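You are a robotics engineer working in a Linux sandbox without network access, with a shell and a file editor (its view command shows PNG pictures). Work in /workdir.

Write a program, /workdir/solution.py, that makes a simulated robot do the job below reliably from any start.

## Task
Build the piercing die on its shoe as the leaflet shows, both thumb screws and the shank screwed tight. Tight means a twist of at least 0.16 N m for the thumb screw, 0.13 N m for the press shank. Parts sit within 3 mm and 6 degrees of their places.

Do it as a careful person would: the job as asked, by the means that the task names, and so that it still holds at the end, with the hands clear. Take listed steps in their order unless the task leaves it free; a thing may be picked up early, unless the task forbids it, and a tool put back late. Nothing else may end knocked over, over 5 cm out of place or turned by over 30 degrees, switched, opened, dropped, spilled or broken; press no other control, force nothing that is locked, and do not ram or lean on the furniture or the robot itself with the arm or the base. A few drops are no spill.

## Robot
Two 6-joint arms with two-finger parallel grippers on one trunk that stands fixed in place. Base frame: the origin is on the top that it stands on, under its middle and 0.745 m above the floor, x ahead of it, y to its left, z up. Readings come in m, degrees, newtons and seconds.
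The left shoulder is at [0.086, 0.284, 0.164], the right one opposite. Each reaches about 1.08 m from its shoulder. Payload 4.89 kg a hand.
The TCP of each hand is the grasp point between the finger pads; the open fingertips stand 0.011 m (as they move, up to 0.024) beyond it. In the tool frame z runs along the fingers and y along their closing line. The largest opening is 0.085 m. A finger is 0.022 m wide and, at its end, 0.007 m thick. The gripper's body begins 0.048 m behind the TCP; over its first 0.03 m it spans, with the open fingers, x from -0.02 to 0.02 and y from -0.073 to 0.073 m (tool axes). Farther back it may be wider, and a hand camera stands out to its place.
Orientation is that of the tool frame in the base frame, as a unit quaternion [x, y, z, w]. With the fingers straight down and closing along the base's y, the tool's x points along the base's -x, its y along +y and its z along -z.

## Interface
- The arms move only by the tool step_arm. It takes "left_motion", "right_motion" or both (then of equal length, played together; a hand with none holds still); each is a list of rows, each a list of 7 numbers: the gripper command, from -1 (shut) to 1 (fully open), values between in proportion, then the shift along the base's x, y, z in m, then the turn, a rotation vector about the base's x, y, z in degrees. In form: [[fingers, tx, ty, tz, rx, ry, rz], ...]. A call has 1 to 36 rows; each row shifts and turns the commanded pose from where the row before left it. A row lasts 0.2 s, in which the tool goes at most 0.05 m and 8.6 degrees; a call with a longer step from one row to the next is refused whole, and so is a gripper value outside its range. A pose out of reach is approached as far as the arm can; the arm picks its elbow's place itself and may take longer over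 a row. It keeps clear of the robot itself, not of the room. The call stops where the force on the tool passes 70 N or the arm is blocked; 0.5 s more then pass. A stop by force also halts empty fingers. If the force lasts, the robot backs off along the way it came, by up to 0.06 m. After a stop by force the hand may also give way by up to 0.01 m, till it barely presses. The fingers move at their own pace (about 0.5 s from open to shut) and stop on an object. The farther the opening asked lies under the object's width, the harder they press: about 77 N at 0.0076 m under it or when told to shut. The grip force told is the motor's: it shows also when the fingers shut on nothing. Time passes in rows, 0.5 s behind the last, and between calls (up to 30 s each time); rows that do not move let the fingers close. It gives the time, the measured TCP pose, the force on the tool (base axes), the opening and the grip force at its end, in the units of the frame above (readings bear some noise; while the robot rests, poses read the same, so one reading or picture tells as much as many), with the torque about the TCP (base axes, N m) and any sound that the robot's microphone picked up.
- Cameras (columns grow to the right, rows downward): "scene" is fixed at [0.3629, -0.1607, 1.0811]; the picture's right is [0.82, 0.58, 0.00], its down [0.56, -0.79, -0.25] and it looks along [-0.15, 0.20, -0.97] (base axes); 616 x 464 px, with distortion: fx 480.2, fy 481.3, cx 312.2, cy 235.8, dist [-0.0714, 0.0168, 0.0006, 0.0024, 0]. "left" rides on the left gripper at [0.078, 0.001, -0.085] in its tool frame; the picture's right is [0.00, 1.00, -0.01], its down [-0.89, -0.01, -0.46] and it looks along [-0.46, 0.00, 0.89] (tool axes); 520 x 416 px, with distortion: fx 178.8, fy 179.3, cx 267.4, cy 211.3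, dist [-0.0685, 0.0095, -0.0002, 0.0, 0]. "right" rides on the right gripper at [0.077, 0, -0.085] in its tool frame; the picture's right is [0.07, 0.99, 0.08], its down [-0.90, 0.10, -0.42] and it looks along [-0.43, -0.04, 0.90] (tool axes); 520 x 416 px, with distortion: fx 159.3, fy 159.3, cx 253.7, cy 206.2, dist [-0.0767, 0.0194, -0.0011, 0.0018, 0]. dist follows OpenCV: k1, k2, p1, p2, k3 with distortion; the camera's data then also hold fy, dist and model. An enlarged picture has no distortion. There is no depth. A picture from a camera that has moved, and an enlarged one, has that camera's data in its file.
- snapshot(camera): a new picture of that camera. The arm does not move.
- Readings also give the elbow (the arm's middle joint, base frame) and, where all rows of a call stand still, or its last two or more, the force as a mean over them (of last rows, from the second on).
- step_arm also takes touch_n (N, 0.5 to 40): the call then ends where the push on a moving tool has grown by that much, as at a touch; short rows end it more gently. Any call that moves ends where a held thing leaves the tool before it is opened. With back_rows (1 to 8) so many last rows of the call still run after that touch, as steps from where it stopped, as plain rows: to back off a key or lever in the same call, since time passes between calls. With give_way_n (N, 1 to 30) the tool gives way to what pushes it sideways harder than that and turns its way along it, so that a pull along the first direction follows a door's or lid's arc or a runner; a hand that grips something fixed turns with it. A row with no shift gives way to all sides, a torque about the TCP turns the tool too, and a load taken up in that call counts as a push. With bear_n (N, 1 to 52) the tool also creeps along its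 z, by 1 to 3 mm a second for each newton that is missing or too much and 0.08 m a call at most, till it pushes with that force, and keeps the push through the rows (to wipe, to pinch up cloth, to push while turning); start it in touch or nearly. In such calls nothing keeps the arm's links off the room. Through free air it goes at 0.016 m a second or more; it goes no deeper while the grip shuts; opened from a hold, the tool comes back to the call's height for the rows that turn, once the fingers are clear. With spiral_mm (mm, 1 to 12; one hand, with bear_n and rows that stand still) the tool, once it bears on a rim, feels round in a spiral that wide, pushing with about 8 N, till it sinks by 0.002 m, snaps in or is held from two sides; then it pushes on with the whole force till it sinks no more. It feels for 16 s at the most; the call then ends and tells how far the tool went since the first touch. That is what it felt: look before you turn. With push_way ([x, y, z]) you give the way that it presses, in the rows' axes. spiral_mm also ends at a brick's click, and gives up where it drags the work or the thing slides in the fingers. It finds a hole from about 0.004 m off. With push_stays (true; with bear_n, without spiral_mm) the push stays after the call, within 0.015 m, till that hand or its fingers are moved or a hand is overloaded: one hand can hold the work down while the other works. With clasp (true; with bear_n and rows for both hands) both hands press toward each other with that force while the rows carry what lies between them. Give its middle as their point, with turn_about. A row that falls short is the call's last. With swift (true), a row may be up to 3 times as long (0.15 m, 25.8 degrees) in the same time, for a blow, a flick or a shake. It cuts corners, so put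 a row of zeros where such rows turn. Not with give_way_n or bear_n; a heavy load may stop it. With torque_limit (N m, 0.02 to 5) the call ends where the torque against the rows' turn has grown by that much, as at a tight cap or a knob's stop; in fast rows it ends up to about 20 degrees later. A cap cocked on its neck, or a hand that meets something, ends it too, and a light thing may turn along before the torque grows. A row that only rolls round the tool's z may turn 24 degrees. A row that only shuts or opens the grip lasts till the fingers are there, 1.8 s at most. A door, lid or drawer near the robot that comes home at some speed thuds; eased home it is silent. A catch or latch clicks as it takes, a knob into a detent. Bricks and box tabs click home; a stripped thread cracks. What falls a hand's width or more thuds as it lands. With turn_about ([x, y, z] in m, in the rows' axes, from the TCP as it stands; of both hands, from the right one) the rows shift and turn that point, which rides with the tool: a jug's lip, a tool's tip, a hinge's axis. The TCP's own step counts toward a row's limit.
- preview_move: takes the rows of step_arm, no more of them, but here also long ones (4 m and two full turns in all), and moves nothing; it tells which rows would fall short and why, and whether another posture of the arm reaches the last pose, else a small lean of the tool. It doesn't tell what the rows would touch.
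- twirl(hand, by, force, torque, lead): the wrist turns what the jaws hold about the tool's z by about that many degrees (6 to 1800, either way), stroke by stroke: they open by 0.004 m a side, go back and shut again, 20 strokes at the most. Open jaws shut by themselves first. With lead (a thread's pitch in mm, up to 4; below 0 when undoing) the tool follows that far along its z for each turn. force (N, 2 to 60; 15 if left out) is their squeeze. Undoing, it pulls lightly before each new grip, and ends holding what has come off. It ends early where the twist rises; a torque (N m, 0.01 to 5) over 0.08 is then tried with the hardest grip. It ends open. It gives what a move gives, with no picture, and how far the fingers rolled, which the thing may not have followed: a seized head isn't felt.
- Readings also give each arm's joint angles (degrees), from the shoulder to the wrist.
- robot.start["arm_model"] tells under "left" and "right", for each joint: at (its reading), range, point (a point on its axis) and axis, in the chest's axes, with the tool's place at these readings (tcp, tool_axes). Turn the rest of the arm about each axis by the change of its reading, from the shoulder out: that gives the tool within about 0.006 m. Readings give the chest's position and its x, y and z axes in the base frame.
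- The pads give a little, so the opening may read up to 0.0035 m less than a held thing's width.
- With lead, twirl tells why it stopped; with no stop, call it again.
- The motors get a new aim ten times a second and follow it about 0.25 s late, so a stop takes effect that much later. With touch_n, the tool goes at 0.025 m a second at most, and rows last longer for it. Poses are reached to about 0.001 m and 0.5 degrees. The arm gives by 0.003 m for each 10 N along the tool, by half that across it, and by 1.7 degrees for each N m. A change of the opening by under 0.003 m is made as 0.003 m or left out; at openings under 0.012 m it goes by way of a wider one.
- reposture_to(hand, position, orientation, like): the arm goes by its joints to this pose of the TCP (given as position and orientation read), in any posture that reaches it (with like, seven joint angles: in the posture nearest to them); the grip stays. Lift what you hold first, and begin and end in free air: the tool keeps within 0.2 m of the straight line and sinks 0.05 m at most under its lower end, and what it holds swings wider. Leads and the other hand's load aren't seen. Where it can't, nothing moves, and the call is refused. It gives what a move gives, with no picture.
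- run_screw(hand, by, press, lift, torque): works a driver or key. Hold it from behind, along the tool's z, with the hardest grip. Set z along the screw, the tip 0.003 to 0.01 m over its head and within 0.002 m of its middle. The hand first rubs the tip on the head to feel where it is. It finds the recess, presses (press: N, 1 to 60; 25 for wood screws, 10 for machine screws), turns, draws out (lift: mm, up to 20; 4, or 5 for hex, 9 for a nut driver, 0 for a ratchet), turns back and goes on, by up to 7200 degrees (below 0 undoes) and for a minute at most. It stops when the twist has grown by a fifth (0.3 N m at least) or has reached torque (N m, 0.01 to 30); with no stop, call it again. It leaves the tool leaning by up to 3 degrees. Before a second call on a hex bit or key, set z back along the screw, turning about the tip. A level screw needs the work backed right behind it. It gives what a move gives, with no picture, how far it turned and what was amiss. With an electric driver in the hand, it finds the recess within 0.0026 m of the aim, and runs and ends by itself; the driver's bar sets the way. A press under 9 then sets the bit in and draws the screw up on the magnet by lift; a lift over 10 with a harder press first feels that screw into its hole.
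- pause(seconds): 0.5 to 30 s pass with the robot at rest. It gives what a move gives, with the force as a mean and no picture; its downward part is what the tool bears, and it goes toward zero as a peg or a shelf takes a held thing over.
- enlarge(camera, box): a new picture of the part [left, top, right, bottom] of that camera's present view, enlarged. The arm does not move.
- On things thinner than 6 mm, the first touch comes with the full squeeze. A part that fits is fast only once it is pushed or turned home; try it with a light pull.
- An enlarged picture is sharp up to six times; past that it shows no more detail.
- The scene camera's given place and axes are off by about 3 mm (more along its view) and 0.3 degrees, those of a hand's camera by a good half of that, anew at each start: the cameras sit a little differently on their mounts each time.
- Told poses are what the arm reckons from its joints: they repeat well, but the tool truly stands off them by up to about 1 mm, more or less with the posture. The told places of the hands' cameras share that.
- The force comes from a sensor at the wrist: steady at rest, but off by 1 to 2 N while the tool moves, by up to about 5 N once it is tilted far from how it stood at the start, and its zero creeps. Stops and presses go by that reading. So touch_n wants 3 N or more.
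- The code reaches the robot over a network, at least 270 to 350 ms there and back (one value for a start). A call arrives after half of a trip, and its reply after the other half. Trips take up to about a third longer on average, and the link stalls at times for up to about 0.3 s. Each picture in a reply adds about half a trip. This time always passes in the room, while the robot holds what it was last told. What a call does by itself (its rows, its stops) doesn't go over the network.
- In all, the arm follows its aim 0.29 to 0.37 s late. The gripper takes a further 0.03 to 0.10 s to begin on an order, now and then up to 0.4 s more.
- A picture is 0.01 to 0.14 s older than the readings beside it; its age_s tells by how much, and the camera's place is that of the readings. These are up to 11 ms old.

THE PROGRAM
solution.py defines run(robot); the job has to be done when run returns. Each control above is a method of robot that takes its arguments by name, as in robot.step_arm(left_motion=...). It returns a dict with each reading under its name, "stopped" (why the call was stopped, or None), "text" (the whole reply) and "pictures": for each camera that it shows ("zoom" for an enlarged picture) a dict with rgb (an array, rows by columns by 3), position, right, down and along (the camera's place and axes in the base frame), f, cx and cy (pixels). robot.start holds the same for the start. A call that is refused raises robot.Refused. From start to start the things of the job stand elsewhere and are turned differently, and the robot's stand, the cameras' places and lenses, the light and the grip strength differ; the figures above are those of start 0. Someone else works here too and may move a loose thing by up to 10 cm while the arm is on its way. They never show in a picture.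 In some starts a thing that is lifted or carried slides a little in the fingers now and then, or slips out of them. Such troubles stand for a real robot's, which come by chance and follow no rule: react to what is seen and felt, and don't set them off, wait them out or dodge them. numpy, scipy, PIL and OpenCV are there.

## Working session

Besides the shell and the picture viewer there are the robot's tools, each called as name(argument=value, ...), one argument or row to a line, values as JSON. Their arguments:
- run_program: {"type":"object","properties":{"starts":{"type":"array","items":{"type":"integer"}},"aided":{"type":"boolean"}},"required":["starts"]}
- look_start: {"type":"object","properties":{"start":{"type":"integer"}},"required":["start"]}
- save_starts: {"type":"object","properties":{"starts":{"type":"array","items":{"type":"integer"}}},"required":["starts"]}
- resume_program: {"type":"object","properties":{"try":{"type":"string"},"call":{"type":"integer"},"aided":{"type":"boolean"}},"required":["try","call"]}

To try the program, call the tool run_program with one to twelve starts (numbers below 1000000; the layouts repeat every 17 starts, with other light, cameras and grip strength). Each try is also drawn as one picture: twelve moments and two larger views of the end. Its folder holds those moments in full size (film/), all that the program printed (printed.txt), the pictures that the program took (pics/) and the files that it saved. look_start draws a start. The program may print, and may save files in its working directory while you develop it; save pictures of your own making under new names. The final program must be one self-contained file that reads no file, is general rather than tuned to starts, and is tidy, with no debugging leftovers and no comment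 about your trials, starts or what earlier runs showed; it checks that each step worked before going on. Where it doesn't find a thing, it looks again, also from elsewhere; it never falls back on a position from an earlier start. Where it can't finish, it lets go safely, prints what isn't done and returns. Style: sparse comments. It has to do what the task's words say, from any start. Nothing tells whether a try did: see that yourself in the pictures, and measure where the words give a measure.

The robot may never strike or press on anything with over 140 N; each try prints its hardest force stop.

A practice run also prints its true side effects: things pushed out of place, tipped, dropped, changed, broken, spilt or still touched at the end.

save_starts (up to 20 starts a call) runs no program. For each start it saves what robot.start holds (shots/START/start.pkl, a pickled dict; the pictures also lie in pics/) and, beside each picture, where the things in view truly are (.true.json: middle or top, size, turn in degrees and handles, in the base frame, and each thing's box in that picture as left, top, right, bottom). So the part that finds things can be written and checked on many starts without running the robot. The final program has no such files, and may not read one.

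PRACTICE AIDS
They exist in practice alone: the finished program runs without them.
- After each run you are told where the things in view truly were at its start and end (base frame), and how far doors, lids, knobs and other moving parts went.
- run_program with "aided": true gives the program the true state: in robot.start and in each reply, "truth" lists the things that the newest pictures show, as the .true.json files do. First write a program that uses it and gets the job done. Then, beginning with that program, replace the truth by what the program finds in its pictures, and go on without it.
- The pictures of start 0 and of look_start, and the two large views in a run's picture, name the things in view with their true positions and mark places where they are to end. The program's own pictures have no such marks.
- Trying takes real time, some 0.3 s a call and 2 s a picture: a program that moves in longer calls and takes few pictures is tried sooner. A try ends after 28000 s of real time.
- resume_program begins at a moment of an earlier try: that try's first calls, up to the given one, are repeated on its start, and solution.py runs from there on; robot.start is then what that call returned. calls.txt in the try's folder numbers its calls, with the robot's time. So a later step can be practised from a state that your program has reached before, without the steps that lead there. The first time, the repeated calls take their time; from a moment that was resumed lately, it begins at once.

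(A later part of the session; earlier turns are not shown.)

run_program(
  starts=[140,141,142,143,144,145],
  aided=true,
)

```text
start 140: the program ran to its end; ended at 958 s after 491 calls; force stops 0; side effects: ds screw1 was dropped, not set down; picture: runs/021_start140/film.png
truly, at the start (base frame, m): guide pillar middle [0.243, -0.244, 0.053], turned -38.0 degrees; die button middle [0.278, -0.064, 0.007], turned 98.0 degrees; spacer ring middle [0.231, 0.062, 0.004], turned 54.0 degrees; die spring middle [0.146, 0.241, 0.014], turned 102.0 degrees; piercing punch middle [0.267, 0.198, 0.031], turned 99.0 degrees; guide pillar middle [0.241, -0.185, 0.053], turned 135.0 degrees; die button middle [0.292, 0.017, 0.007], turned 110.0 degrees; spacer ring middle [0.265, -0.017, 0.004], turned 107.0 degrees; die spring middle [0.07, 0.305, 0.014], turned 76.0 degrees; piercing punch middle [0.316, 0.194, 0.031], turned 120.0 degrees; gauge pin middle [0.239, -0.127, 0.016], turned -151.0 degrees; gauge pin middle [0.289, -0.184, 0.016], turned 62.0 degrees; gauge pin middle [0.288, -0.126, 0.016], turned -15.0 degrees; stripper plate middle [0.017, -0.192, 0.019], turned -108.0 degrees; punch plate middle [0.125, -0.171, 0.02], turned 82.0 degrees; top plate middle [0.045, 0.18, 0.002], turned 75.0 degrees
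truly, at the end (base frame, m): guide pillar middle [0.172, 0.022, 0.034], turned 8.0 degrees; die button middle [0.281, -0.064, 0.007], turned 98.0 degrees; spacer ring middle [0.217, 0.04, 0.007], turned 17.0 degrees; die spring middle [0.146, 0.209, 0.014], turned 112.0 degrees; piercing punch middle [0.267, 0.198, 0.031], turned 99.0 degrees; guide pillar middle [0.241, -0.185, 0.053], turned 126.0 degrees; die button middle [0.292, 0.017, 0.007], turned 107.0 degrees; spacer ring middle [0.233, 0.0, 0.004], turned 115.0 degrees; die spring middle [0.07, 0.305, 0.014], turned 76.0 degrees; piercing punch middle [0.259, 0.046, 0.001], turned -133.0 degrees; gauge pin middle [0.294, -0.026, 0.002], turned 81.0 degrees; gauge pin middle [0.289, -0.184, 0.016], turned 62.0 degrees; gauge pin middle [0.288, -0.126, 0.016], turned -8.0 degrees; stripper plate middle [0.184, -0.087, 0.022], turned 179.0 degrees; punch plate middle [0.125, -0.171, 0.02], turned 82.0 degrees; top plate middle [0.088, 0.215, 0.002], turned -71.0 degrees
Not done: 2 x die button, 3 x gauge pin, 2 x guide pillar, 2 x spacer ring, 1 x stripper plate, 2 x die spring, 1 x punch plate, 2 x piercing punch, 1 x top plate, 2 x thumb screw, 1 x press shank.

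start 141: the program ran to its end; ended at 1029 s after 517 calls; force stops 0; side effects: ds stripper was dropped, not set down; picture: runs/021_start141/film.png
truly, at the start (base frame, m): guide pillar middle [0.232, -0.32, 0.052], turned 87.0 degrees; die button middle [0.137, 0.262, 0.005], turned 101.0 degrees; spacer ring middle [0.293, 0.048, 0.002], turned 86.0 degrees; die spring middle [0.053, 0.192, 0.012], turned 106.0 degrees; piercing punch middle [0.241, 0.255, 0.029], turned 24.0 degrees; guide pillar middle [0.219, -0.262, 0.052], turned 132.0 degrees; die button middle [0.262, 0.175, 0.005], turned 118.0 degrees; spacer ring middle [0.233, 0.056, 0.002], turned 123.0 degrees; die spring middle [0.216, 0.115, 0.012], turned 81.0 degrees; piercing punch middle [0.288, 0.27, 0.029], turned -167.0 degrees; gauge pin middle [0.206, -0.204, 0.013], turned 132.0 degrees; gauge pin middle [0.267, -0.251, 0.013], turned 78.0 degrees; gauge pin middle [0.254, -0.194, 0.013], turned -124.0 degrees; stripper plate middle [0.019, -0.185, 0.017], turned 98.0 degrees; punch plate middle [0.132, -0.186, 0.018], turned -112.0 degrees; top plate middle [-0.012, 0.184, 0.0], turned 88.0 degrees
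truly, at the end (base frame, m): guide pillar middle [0.168, 0.244, 0.001], turned -37.0 degrees; die button middle [0.137, 0.262, 0.005], turned 101.0 degrees; spacer ring middle [0.293, 0.151, 0.005], turned -130.0 degrees; die spring middle [0.053, 0.191, 0.012], turned 111.0 degrees; piercing punch middle [0.152, 0.172, -0.001], turned -143.0 degrees; guide pillar middle [0.219, -0.262, 0.052], turned 132.0 degrees; die button middle [0.2, 0.169, 0.005], turned 21.0 degrees; spacer ring middle [0.111, -0.113, 0.005], turned 35.0 degrees; die spring middle [0.216, 0.116, 0.012], turned 75.0 degrees; piercing punch middle [0.28, 0.199, -0.001], turned -58.0 degrees; gauge pin middle [0.275, 0.044, -0.001], turned 29.0 degrees; gauge pin middle [0.267, -0.251, 0.014], turned 78.0 degrees; gauge pin middle [0.243, -0.156, 0.007], turned -87.0 degrees; stripper plate middle [0.137, -0.004, 0.028], turned 89.0 degrees; punch plate middle [0.132, -0.186, 0.018], turned -112.0 degrees; top plate middle [-0.012, 0.184, 0.0], turned 88.0 degrees
Not done: 2 x die button, 3 x gauge pin, 2 x guide pillar, 2 x spacer ring, 1 x stripper plate, 2 x die spring, 1 x punch plate, 2 x piercing punch, 1 x top plate, 2 x thumb screw, 1 x press shank.

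start 142: the program ran to its end; ended at 957 s after 506 calls; force stops 0; side effects: ds holder was dropped, not set down; picture: runs/021_start142/film.png
truly, at the start (base frame, m): guide pillar middle [0.304, -0.282, 0.054], turned -140.0 degrees; die button middle [0.353, 0.109, 0.007], turned 122.0 degrees; spacer ring middle [0.369, -0.067, 0.004], turned 142.0 degrees; die spring middle [0.175, 0.196, 0.014], turned 102.0 degrees; piercing punch middle [0.265, 0.191, 0.031], turned -142.0 degrees; guide pillar middle [0.296, -0.224, 0.054], turned -42.0 degrees; die button middle [0.328, 0.0, 0.007], turned 90.0 degrees; spacer ring middle [0.308, 0.078, 0.004], turned 69.0 degrees; die spring middle [0.157, 0.264, 0.014], turned 86.0 degrees; piercing punch middle [0.313, 0.187, 0.031], turned 121.0 degrees; gauge pin middle [0.289, -0.166, 0.016], turned 168.0 degrees; gauge pin middle [0.345, -0.218, 0.016], turned -60.0 degrees; gauge pin middle [0.338, -0.16, 0.016], turned -114.0 degrees; stripper plate middle [0.129, -0.173, 0.017], turned 142.0 degrees; punch plate middle [0.057, -0.243, 0.018], turned -62.0 degrees; top plate middle [0.047, 0.254, 0.002], turned 52.0 degrees
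truly, at the end (base frame, m): guide pillar middle [0.304, -0.282, 0.054], turned -140.0 degrees; die button middle [0.273, 0.138, 0.006], turned 127.0 degrees; spacer ring middle [0.37, -0.066, 0.004], turned 157.0 degrees; die spring middle [0.175, 0.194, 0.014], turned 107.0 degrees; piercing punch middle [0.265, 0.191, 0.031], turned -142.0 degrees; guide pillar middle [0.326, 0.031, 0.003], turned 13.0 degrees; die button middle [0.353, 0.006, 0.007], turned 98.0 degrees; spacer ring middle [0.34, 0.07, 0.004], turned 88.0 degrees; die spring middle [0.157, 0.264, 0.014], turned 84.0 degrees; piercing punch middle [0.313, 0.187, 0.031], turned 129.0 degrees; gauge pin middle [0.213, -0.111, 0.001], turned 177.0 degrees; gauge pin middle [0.352, -0.053, 0.001], turned -12.0 degrees; gauge pin middle [0.309, -0.103, 0.001], turned -150.0 degrees; stripper plate middle [0.18, -0.068, 0.03], turned 107.0 degrees; punch plate middle [0.193, 0.011, 0.036], turned -73.0 degrees; top plate middle [0.047, 0.254, 0.002], turned 52.0 degrees
Not done: 2 x die button, 3 x gauge pin, 2 x guide pillar, 2 x spacer ring, 1 x stripper plate, 2 x die spring, 1 x punch plate, 2 x piercing punch, 1 x top plate, 2 x thumb screw, 1 x press shank.

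start 143: the program ran to its end; ended at 690 s after 318 calls; force stops 0; side effects: ds shank was dropped, not set down; picture: runs/021_start143/film.png
truly, at the start (base frame, m): guide pillar middle [0.255, -0.29, 0.049], turned -94.0 degrees; die button middle [0.262, -0.076, 0.002], turned 116.0 degrees; spacer ring middle [0.317, -0.028, -0.001], turned 84.0 degrees; die spring middle [0.142, 0.166, 0.009], turned 111.0 degrees; piercing punch middle [0.235, 0.24, 0.027], turned 90.0 degrees; guide pillar middle [0.248, -0.231, 0.049], turned 95.0 degrees; die button middle [0.291, 0.035, 0.002], turned 61.0 degrees; spacer ring middle [0.281, -0.008, -0.001], turned 101.0 degrees; die spring middle [0.133, 0.297, 0.009], turned 87.0 degrees; piercing punch middle [0.284, 0.243, 0.027], turned -76.0 degrees; gauge pin middle [0.241, -0.173, 0.011], turned -1.0 degrees; gauge pin middle [0.297, -0.225, 0.011], turned 81.0 degrees; gauge pin middle [0.29, -0.167, 0.011], turned -134.0 degrees; stripper plate middle [0.062, -0.144, 0.014], turned -85.0 degrees; punch plate middle [-0.02, -0.156, 0.015], turned -88.0 degrees; top plate middle [0.047, 0.161, -0.003], turned 136.0 degrees
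truly, at the end (base frame, m): guide pillar middle [0.255, -0.29, 0.049], turned -94.0 degrees; die button middle [0.263, -0.071, 0.002], turned 120.0 degrees; spacer ring middle [0.317, -0.028, -0.001], turned 84.0 degrees; die spring middle [0.142, 0.165, 0.009], turned 99.0 degrees; piercing punch middle [0.235, 0.24, 0.027], turned 90.0 degrees; guide pillar middle [0.117, 0.042, 0.029], turned 34.0 degrees; die button middle [0.291, 0.035, 0.002], turned 61.0 degrees; spacer ring middle [0.281, -0.008, -0.001], turned 101.0 degrees; die spring middle [0.133, 0.297, 0.009], turned 87.0 degrees; piercing punch middle [0.284, 0.243, 0.027], turned -76.0 degrees; gauge pin middle [0.241, -0.172, 0.011], turned -8.0 degrees; gauge pin middle [0.286, -0.204, 0.024], turned 92.0 degrees; gauge pin middle [0.29, -0.167, 0.011], turned -134.0 degrees; stripper plate middle [0.062, -0.144, 0.014], turned -85.0 degrees; punch plate middle [-0.02, -0.156, 0.015], turned -89.0 degrees; top plate middle [0.047, 0.161, -0.003], turned 136.0 degrees
Not done: 2 x die button, 3 x gauge pin, 2 x guide pillar, 2 x spacer ring, 1 x stripper plate, 2 x die spring, 1 x punch plate, 2 x piercing punch, 1 x top plate, 2 x thumb screw, 1 x press shank.

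start 144: the program ran to its end; ended at 1254 s after 594 calls; force stops 0; side effects: ds pillar0 was dropped, not set down; picture: runs/021_start144/film.png
truly, at the start (base frame, m): guide pillar middle [0.241, -0.289, 0.05], turned 128.0 degrees; die button middle [0.309, -0.023, 0.006], turned 112.0 degrees; spacer ring middle [0.26, 0.08, 0.003], turned 66.0 degrees; die spring middle [0.09, 0.182, 0.012], turned 127.0 degrees; piercing punch middle [0.221, 0.246, 0.029], turned 99.0 degrees; guide pillar middle [0.238, -0.233, 0.05], turned -25.0 degrees; die button middle [0.305, -0.087, 0.006], turned 109.0 degrees; spacer ring middle [0.214, 0.137, 0.003], turned 81.0 degrees; die spring middle [0.015, 0.252, 0.012], turned 105.0 degrees; piercing punch middle [0.268, 0.247, 0.029], turned -92.0 degrees; gauge pin middle [0.235, -0.177, 0.014], turned -6.0 degrees; gauge pin middle [0.285, -0.231, 0.014], turned -142.0 degrees; gauge pin middle [0.281, -0.175, 0.014], turned -75.0 degrees; stripper plate middle [0.063, -0.256, 0.019], turned -46.0 degrees; punch plate middle [0.123, -0.195, 0.02], turned -43.0 degrees; top plate middle [-0.07, 0.239, 0.001], turned 49.0 degrees
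truly, at the end (base frame, m): guide pillar middle [0.101, 0.078, 0.032], turned -6.0 degrees; die button middle [0.175, -0.019, 0.035], turned 110.0 degrees; spacer ring middle [0.262, 0.096, 0.003], turned 149.0 degrees; die spring middle [0.27, 0.035, 0.009], turned 113.0 degrees; piercing punch middle [0.221, 0.245, 0.029], turned 105.0 degrees; guide pillar middle [0.185, -0.156, 0.002], turned 25.0 degrees; die button middle [0.305, -0.087, 0.006], turned 109.0 degrees; spacer ring middle [0.232, 0.136, 0.003], turned 77.0 degrees; die spring middle [0.017, 0.251, 0.012], turned 117.0 degrees; piercing punch middle [0.269, 0.189, 0.0], turned -171.0 degrees; gauge pin middle [0.235, -0.177, 0.014], turned -6.0 degrees; gauge pin middle [0.261, -0.176, 0.018], turned -156.0 degrees; gauge pin middle [0.282, -0.175, 0.014], turned -82.0 degrees; stripper plate middle [0.092, -0.186, 0.028], turned -56.0 degrees; punch plate middle [0.124, -0.195, 0.02], turned -43.0 degrees; top plate middle [-0.07, 0.239, 0.001], turned 49.0 degrees
Not done: 2 x die button, 3 x gauge pin, 2 x guide pillar, 2 x spacer ring, 1 x stripper plate, 2 x die spring, 1 x punch plate, 2 x piercing punch, 1 x top plate, 2 x thumb screw, 1 x press shank.

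start 145: the program ran to its end; ended at 956 s after 505 calls; force stops 0; side effects: ds spacer1 on the floor; ds holder was dropped, not set down; picture: runs/021_start145/film.png
truly, at the start (base frame, m): guide pillar middle [0.214, -0.4, 0.053], turned -8.0 degrees; die button middle [0.344, 0.006, 0.009], turned 64.0 degrees; spacer ring middle [0.29, -0.04, 0.006], turned 107.0 degrees; die spring middle [0.142, 0.128, 0.015], turned 47.0 degrees; piercing punch middle [0.305, 0.195, 0.032], turned -72.0 degrees; guide pillar middle [0.216, -0.344, 0.053], turned 136.0 degrees; die button middle [0.349, 0.049, 0.009], turned 119.0 degrees; spacer ring middle [0.349, -0.075, 0.006], turned 85.0 degrees; die spring middle [0.194, 0.267, 0.015], turned 108.0 degrees; piercing punch middle [0.351, 0.195, 0.032], turned -161.0 degrees; gauge pin middle [0.219, -0.289, 0.017], turned -33.0 degrees; gauge pin middle [0.263, -0.346, 0.017], turned 141.0 degrees; gauge pin middle [0.265, -0.291, 0.017], turned 157.0 degrees; stripper plate middle [0.059, -0.227, 0.02], turned 103.0 degrees; punch plate middle [0.135, -0.173, 0.021], turned -45.0 degrees; top plate middle [0.102, 0.241, 0.004], turned 89.0 degrees
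truly, at the end (base frame, m): guide pillar middle [0.214, -0.4, 0.053], turned -8.0 degrees; die button middle [0.3, 0.0, 0.009], turned 64.0 degrees; spacer ring middle [0.28, -0.008, 0.006], turned 121.0 degrees; die spring middle [0.142, 0.131, 0.015], turned 49.0 degrees; piercing punch middle [0.304, 0.195, 0.032], turned -77.0 degrees; guide pillar middle [0.216, -0.344, 0.053], turned 136.0 degrees; die button middle [0.349, 0.049, 0.009], turned 119.0 degrees; spacer ring middle [0.072, 2.278, -0.734], turned -11.0 degrees; die spring middle [0.194, 0.267, 0.015], turned 108.0 degrees; piercing punch middle [0.194, 0.013, 0.038], turned 168.0 degrees; gauge pin middle [0.234, -0.196, 0.004], turned -11.0 degrees; gauge pin middle [0.225, 0.031, 0.033], turned -7.0 degrees; gauge pin middle [0.212, -0.164, 0.004], turned -153.0 degrees; stripper plate middle [0.06, -0.078, 0.004], turned 68.0 degrees; punch plate middle [0.185, -0.078, 0.032], turned -83.0 degrees; top plate middle [0.102, 0.241, 0.004], turned 90.0 degrees
Not done: 2 x die button, 3 x gauge pin, 2 x guide pillar, 2 x spacer ring, 1 x stripper plate, 2 x die spring, 1 x punch plate, 2 x piercing punch, 1 x top plate, 2 x thumb screw, 1 x press shank.
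```

```bash
cd /workdir && wc -l dev/src/*.py && ls dev && ls
```

```text
   72 dev/src/a_parts.py
  186 dev/src/b_vision.py
  306 dev/src/c_find.py
  222 dev/src/d_arm.py
  150 dev/src/e_move.py
  477 dev/src/f_job.py
 1413 total
build.py
cal0.py
det0.py
det1.py
dims.py
drop.py
ed.py
hook_job.txt
hook_keep.txt
hooks.py
lg.py
lib0.py
m0.png
m1.png
m2.png
main.py
montage.py
o2.py
ortho.py
pl.py
reachmap.py
replay.py
shots.py
side.py
slides.py
src
survey_collect.py
t.png
t2.png
tile.py
truth.py
x1.py
x2.py
x3.py
x4.py
x5.py
x6.py
x7.py
dev
pics
runs
shots
solution.py
start0
```

```bash
cd /workdir && cat dev/src/a_parts.py dev/src/b_vision.py
```

```text
"""Builds the piercing die on its shoe, in the order of the leaflet."""
from collections import Counter
from contextlib import suppress
from dataclasses import dataclass, field
from functools import cache
from itertools import product

import cv2
import numpy as np
from scipy.optimize import least_squares
from scipy.spatial.transform import Rotation

UP = np.array([0.0, 0.0, 1.0])


class Trouble(Exception):
    """A step did not work."""


class Slipped(Trouble):
    """The held part has left the fingers."""


# ---------------------------------------------------------------- the kit


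@dataclass(frozen=True)
class Kind:
    """A part in drawing units (about a millimetre; the true scale is measured on the shoe)."""

    name: str
    colour: str
    width: float
    height: float
    length: float = 0  # 0 for round parts
    rims: tuple = ()  # circles seen from above: x, y, radius, depth under the top
    grip: float = 0  # how far the fingertips reach under the top
    stem: tuple = None  # width and length of a thinner lower end
    chamfer: float = 1  # at the lower end
    push: float = 15  # N that it may be pressed home with
    twist: float = 0  # N m that count as tight


def pair(x, radius, depth=0):
    return (x, 0, radius, depth), (-x, 0, radius, depth)


PILLAR_X, SCREW_X, PUNCH_X = 68.4, 46.3, 25.1
PIN_SEATS = ((0, 38.2), (43.4, -38.2), (-43.4, -38.2))

SHOE = Kind("shoe", "grey", 107.6, 32, 195.4,
            pair(PILLAR_X, 8.6, depth=0.7) + pair(PUNCH_X, 11.8, depth=0.5) + tuple((*p, 4.6, 0.7) for p in PIN_SEATS))
RACK = Kind("rack", "wood", 100, 19.5, 180)
PIN = Kind("gauge pin", "black", 13, 30, rims=((0, 0, 5.5, 0), (0, 0, 6.5, 1)), grip=14, stem=(7.8, 12), chamfer=2, push=50)
BUTTON = Kind("die button", "brass", 22, 24, rims=((0, 0, 10.1, 0), (0, 0, 4.75, 0)), grip=12, push=52)
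PILLAR = Kind("guide pillar", "steel", 16, 108, rims=((0, 0, 6, 0), (0, 0, 8, 2)), grip=28, chamfer=2, push=50)
RING = Kind("spacer ring", "black", 25, 18, rims=((0, 0, 12.1, 0), (0, 0, 9.3, 0)), grip=11, chamfer=0.6)
STRIPPER = Kind("stripper plate", "green", 43.7, 8, 171.5, pair(PILLAR_X, 9.1) + pair(PUNCH_X, 5.2), grip=12)
SPRING = Kind("die spring", "red", 32, 38, rims=((0, 0, 15.6, 0), (0, 0, 9.2, 0)), grip=24, chamfer=0.5)
PUNCH_PLATE = Kind("punch plate", "steel", 43.5, 10, 171.5, pair(PILLAR_X, 9.6) + pair(SCREW_X, 4.3) + pair(PUNCH_X, 5.8), grip=14)
PUNCH = Kind("piercing punch", "steel", 14, 62, rims=((0, 0, 6, 0), (0, 0, 7, 1)), grip=13, stem=(7.8, 52), chamfer=0.3)
TOP_PLATE = Kind("top plate", "blue", 43.6, 14, 115.3, pair(SCREW_X, 4) + ((0, 0, 7.2, 0),), grip=12.3)
SCREW = Kind("thumb screw", "black", 23.6, 39.5, rims=((0, 0, 11.2, 0),), grip=12, stem=(6, 29), chamfer=0.5, twist=0.16)
SHANK = Kind("press shank", "steel", 25, 50, rims=((0, 0, 11, 0), (0, 0, 12.5, 1.5)), grip=18, stem=(12, 8), chamfer=1.5, twist=0.13)

KIT = {PIN: 3, BUTTON: 2, PILLAR: 2, RING: 2, STRIPPER: 1, SPRING: 2, PUNCH_PLATE: 1, PUNCH: 2, TOP_PLATE: 1, SCREW: 2,
       SHANK: 1}
RACKED = {PILLAR: 114, PIN: 36, PUNCH: 68, SCREW: 45.5, SHANK: 64}  # their tops' heights in the racks
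RACK_LOADS = (PILLAR, PIN), (PUNCH, SCREW, SHANK)
ON_STAND = STRIPPER, PUNCH_PLATE


# ---------------------------------------------------------------- pictures


def turn(degrees):
    return Rotation.from_euler("z", degrees, degrees=True).as_matrix()


def pitched(degrees):
    c, s = np.cos(np.radians(degrees)), np.sin(np.radians(degrees))
    return np.array([[c, 0, s], [0, 1, 0], [-s, 0, c]])


def wrap(angle, period=360.0):
    return (angle + period / 2) % period - period / 2


def unit(v):
    return v / (np.linalg.norm(v, axis=-1, keepdims=True) + 1e-12)


class View:
    """An enlarged picture. `fix` corrects the told camera pose: shift and turn in camera axes."""

    def __init__(self, picture, fix, hulls=()):
        self.rgb = cv2.GaussianBlur(picture["rgb"].astype(np.float32), (0, 0), 0.8)
        self.log = np.log(self.rgb + 25)
        self.told_place = np.array(picture["position"], float)
        self.told_axes = np.array([picture[k] for k in ("right", "down", "along")], float)
        self.f = picture["f"]
        self.centre = np.array([picture["cx"], picture["cy"]])
        self.correct(fix)
        self.free = np.zeros(self.rgb.shape[:2], np.float32)
        self.free[2:-2, 2:-2] = 1
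        for hull in hulls:
            self.hide(hull)

    def correct(self, fix):
        self.place = self.told_place + fix[:3] @ self.told_axes
        self.axes = Rotation.from_rotvec(fix[3:]).as_matrix() @ self.told_axes

    def hide(self, points):
        corners = np.clip(self.project(points), -20000, 20000).astype(np.int32)
        cv2.fillConvexPoly(self.free, cv2.convexHull(corners), 0)

    def project(self, points):
        local = (points - self.place) @ self.axes.T
        return local[..., :2] / np.maximum(local[..., 2:], 0.005) * self.f + self.centre

    def laid_flat(self, image, corner, step, shape):
        lens = np.array([[self.f, 0, self.centre[0]], [0, self.f, self.centre[1]], [0, 0, 1]])
        grid = np.column_stack([(0, step, 0), (step, 0, 0), corner - self.place])
        return cv2.warpPerspective(image, lens @ self.axes @ grid, shape[::-1], flags=cv2.INTER_LINEAR | cv2.WARP_INVERSE_MAP)

    def pixel(self, point):
        return float((point - self.place) @ self.axes[2]) / self.f

    def sees(self, points):
        return sample(self.free, self.project(np.atleast_2d(points))[None])[0] > 0.99


def sample(image, pixels):
    return cv2.remap(image, np.clip(pixels, -9, 9999).astype(np.float32), None, cv2.INTER_LINEAR)


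# Edges are arrays of rows [point, tangent].
def circle(x, y, radius, z=0.0, count=48):
    a = np.arange(count) * 2 * np.pi / count
    c, s, o = np.cos(a), np.sin(a), np.zeros(count)
    return np.column_stack([x + radius * c, y + radius * s, z + o, -s, c, o])


def line(a, b, count):
    a, b = np.array(a, float), np.array(b, float)
    t = (np.arange(count)[:, None] + 0.5) / count
    return np.hstack([a + t * (b - a), np.tile(unit(b - a), (count, 1))])


def placed(edges, origin, axes, scale=1.0):
    return np.hstack([origin + scale * edges[:, :3] @ axes.T, edges[:, 3:] @ axes.T])


def edge_fields(log, floor):
    """The direction of the edges, as cosine and sine of twice the gradient's angle; faint ones count less."""
    gx, gy = (cv2.Sobel(log, cv2.CV_32F, i, 1 - i) / 8 for i in (0, 1))
    xx, yy, xy = (np.einsum("ijk,ijk->ij", a, b) / 3 for a, b in ((gx, gx), (gy, gy), (gx, gy)))
    return np.dstack([xx - yy, 2 * xy]) / (xx + yy + floor**2)[..., None]


def edge_scores(view, models, blur):
    """How well the picture bears out each of many edge models."""
    fields = edge_fields(cv2.GaussianBlur(view.log, (0, 0), blur), 0.04 / blur)
    pixels = view.project(models[..., :3])
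    u, v = np.moveaxis(unit(view.project(models[..., :3] + 1e-4 * models[..., 3:]) - pixels), -1, 0)
    found, free = sample(fields, pixels), sample(view.free, pixels)
    return (free * (found[..., 0] * (u * u - v * v) - found[..., 1] * 2 * u * v)).sum(1) / np.maximum(free.sum(1), 0.6 * u.shape[1])


class Plane:
    """The pictures laid onto a level plane: mean colour and mean edge direction per cell."""

    def __init__(self, views, z, low, high, step):
        self.low, self.step, self.z = np.array(low, float), step, z
        x, y = (np.arange(low[i], high[i], step) for i in (0, 1))
        self.xy = np.stack(np.meshgrid(x, y, indexing="ij"), -1)
        total = np.zeros((len(x), len(y), 5), np.float32)
        weights = np.zeros((len(x), len(y)), np.float32)
        for view in views:
            free = cv2.erode(view.laid_flat(view.free, (x[0], y[0], z), step, weights.shape), np.ones((5, 5))) > 0.99
            if not free.any():
                continue
            column, row, columns, rows = cv2.boundingRect(free.astype(np.uint8))
            part = np.s_[row:row + rows, column:column + columns]
            blurred = cv2.GaussianBlur(view.log, (0, 0), max(0.4 * step * view.f / (view.place[2] - z), 0.3))
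            log = view.laid_flat(blurred, (x[row], y[column], z), step, (rows, columns))
            aside = (x[part[0], None] - view.place[0]) ** 2 + (y[part[1]] - view.place[1]) ** 2
            weight = free[part] / (1 + aside / (view.place[2] - z) ** 2).astype(np.float32) ** 4
            total[part] += weight[..., None] * np.dstack([log, edge_fields(log, 0.03)])
            weights[part] += weight
        total /= weights[..., None] + 1e-6
        self.seen = weights > 0
        self.log = total[..., :3]
        self.fields = [np.ascontiguousarray(total[..., i]) for i in (3, 4)]

    def gather(self, field, points, values):
        """At each cell, the mean of `values` times the field at these offsets."""
        cells = points[:, :2] / self.step
        half = int(np.abs(cells).max()) + 2
        kernel = np.zeros((2 * half + 1, 2 * half + 1), np.float32)
        whole = np.floor(cells).astype(int)
        for corner in ((0, 0), (0, 1), (1, 0), (1, 1)):
            share = np.prod(1 - np.abs(cells - whole - corner), axis=1)
            np.add.at(kernel, tuple((whole + corner + half).T), share * values)
        return cv2.filter2D(field, -1, kernel / len(points), borderType=cv2.BORDER_CONSTANT)

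    def match(self, edges):
        tx, ty = edges[:, 3], edges[:, 4]
        return self.gather(self.fields[0], edges, ty * ty - tx * tx) + self.gather(self.fields[1], edges, -2 * tx * ty)


def find_edges(view, edges, band):
    """For each model point, the strongest picture edge across it within `band` metres."""
    pixels = view.project(edges[:, :3])
    along = unit(view.project(edges[:, :3] + 1e-4 * edges[:, 3:]) - pixels)
    normal = along[:, ::-1] * [1, -1]
    reach = max(band / view.pixel(edges[:, :3].mean(0)), 1.5)
    offsets = np.arange(-np.ceil(reach) - 1, np.ceil(reach) + 1.1, 0.5)
    across = pixels[:, None] + offsets[:, None] * normal[:, None]
    profile = sum(sample(view.rgb, across + k * along[:, None]) for k in (-1.5, 0, 1.5)) / 3
    profile /= profile.mean(1, keepdims=True) + 25
    slope = np.sqrt(((profile[:, 2:] - profile[:, :-2]) ** 2).mean(2))
    before, here, after = slope[:, :-2], slope[:, 1:-1], slope[:, 2:]
    offsets = offsets[2:-2]
    peaks = here * ((here >= before) & (here >= after))
    best = np.arange(len(edges)), (np.sqrt(peaks) * np.exp(-0.7 * (offsets / reach) ** 2)).argmax(1)
    bend = np.minimum(before[best] - 2 * here[best] + after[best], -1e-9)
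    shift = offsets[best[1]] + np.clip(0.25 * (before[best] - after[best]) / bend, -0.5, 0.5)
    free = sample(view.free, across).min(1) > 0.99
    weight = free * peaks[best] ** 2 / (peaks[best] ** 2 + 0.025**2)
    return pixels + shift[:, None] * normal, normal, weight, free


def fit(views, model, start, spread, bands=(0.0015, 0.0008, 0.0005)):
    """Fits `model(parameters, view) -> edges` to the pictures; `spread` is how far each may stray.

    Returns the parameters and the share of the visible edges that the pictures bear out."""
    start, spread = np.array(start, float), np.array(spread, float)
    change = np.zeros(len(start))
    for band in bands:
        found = [find_edges(view, model(start + change * spread, view), band) for view in views]
        weight, free = (np.concatenate([f[i] for f in found]) for i in (2, 3))

        def misses(c):
            return np.concatenate([((view.project(model(start + c * spread, view)[:, :3]) - f[0]) * f[1]).sum(1)
                                   for view, f in zip(views, found)])

        miss = misses(change)
        slopes = np.column_stack([(misses(change + 0.01 * e) - miss) / 0.01 for e in np.eye(len(start))])
        step = np.zeros(len(start))
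        for soft in (4, 2, 1, 0.7, 0.7, 0.7):
            w = 0.25 * weight / (1 + ((miss + slopes @ step) / soft) ** 2)
            step = -np.linalg.solve(slopes.T * w @ slopes + np.eye(len(start)), slopes.T @ (w * miss) + change)
        change += step
    support = weight * np.exp(-0.5 * (miss + slopes @ step) ** 2)
    return start + change * spread, float(support.sum() / max(free.sum(), 0.3 * len(free)))
```

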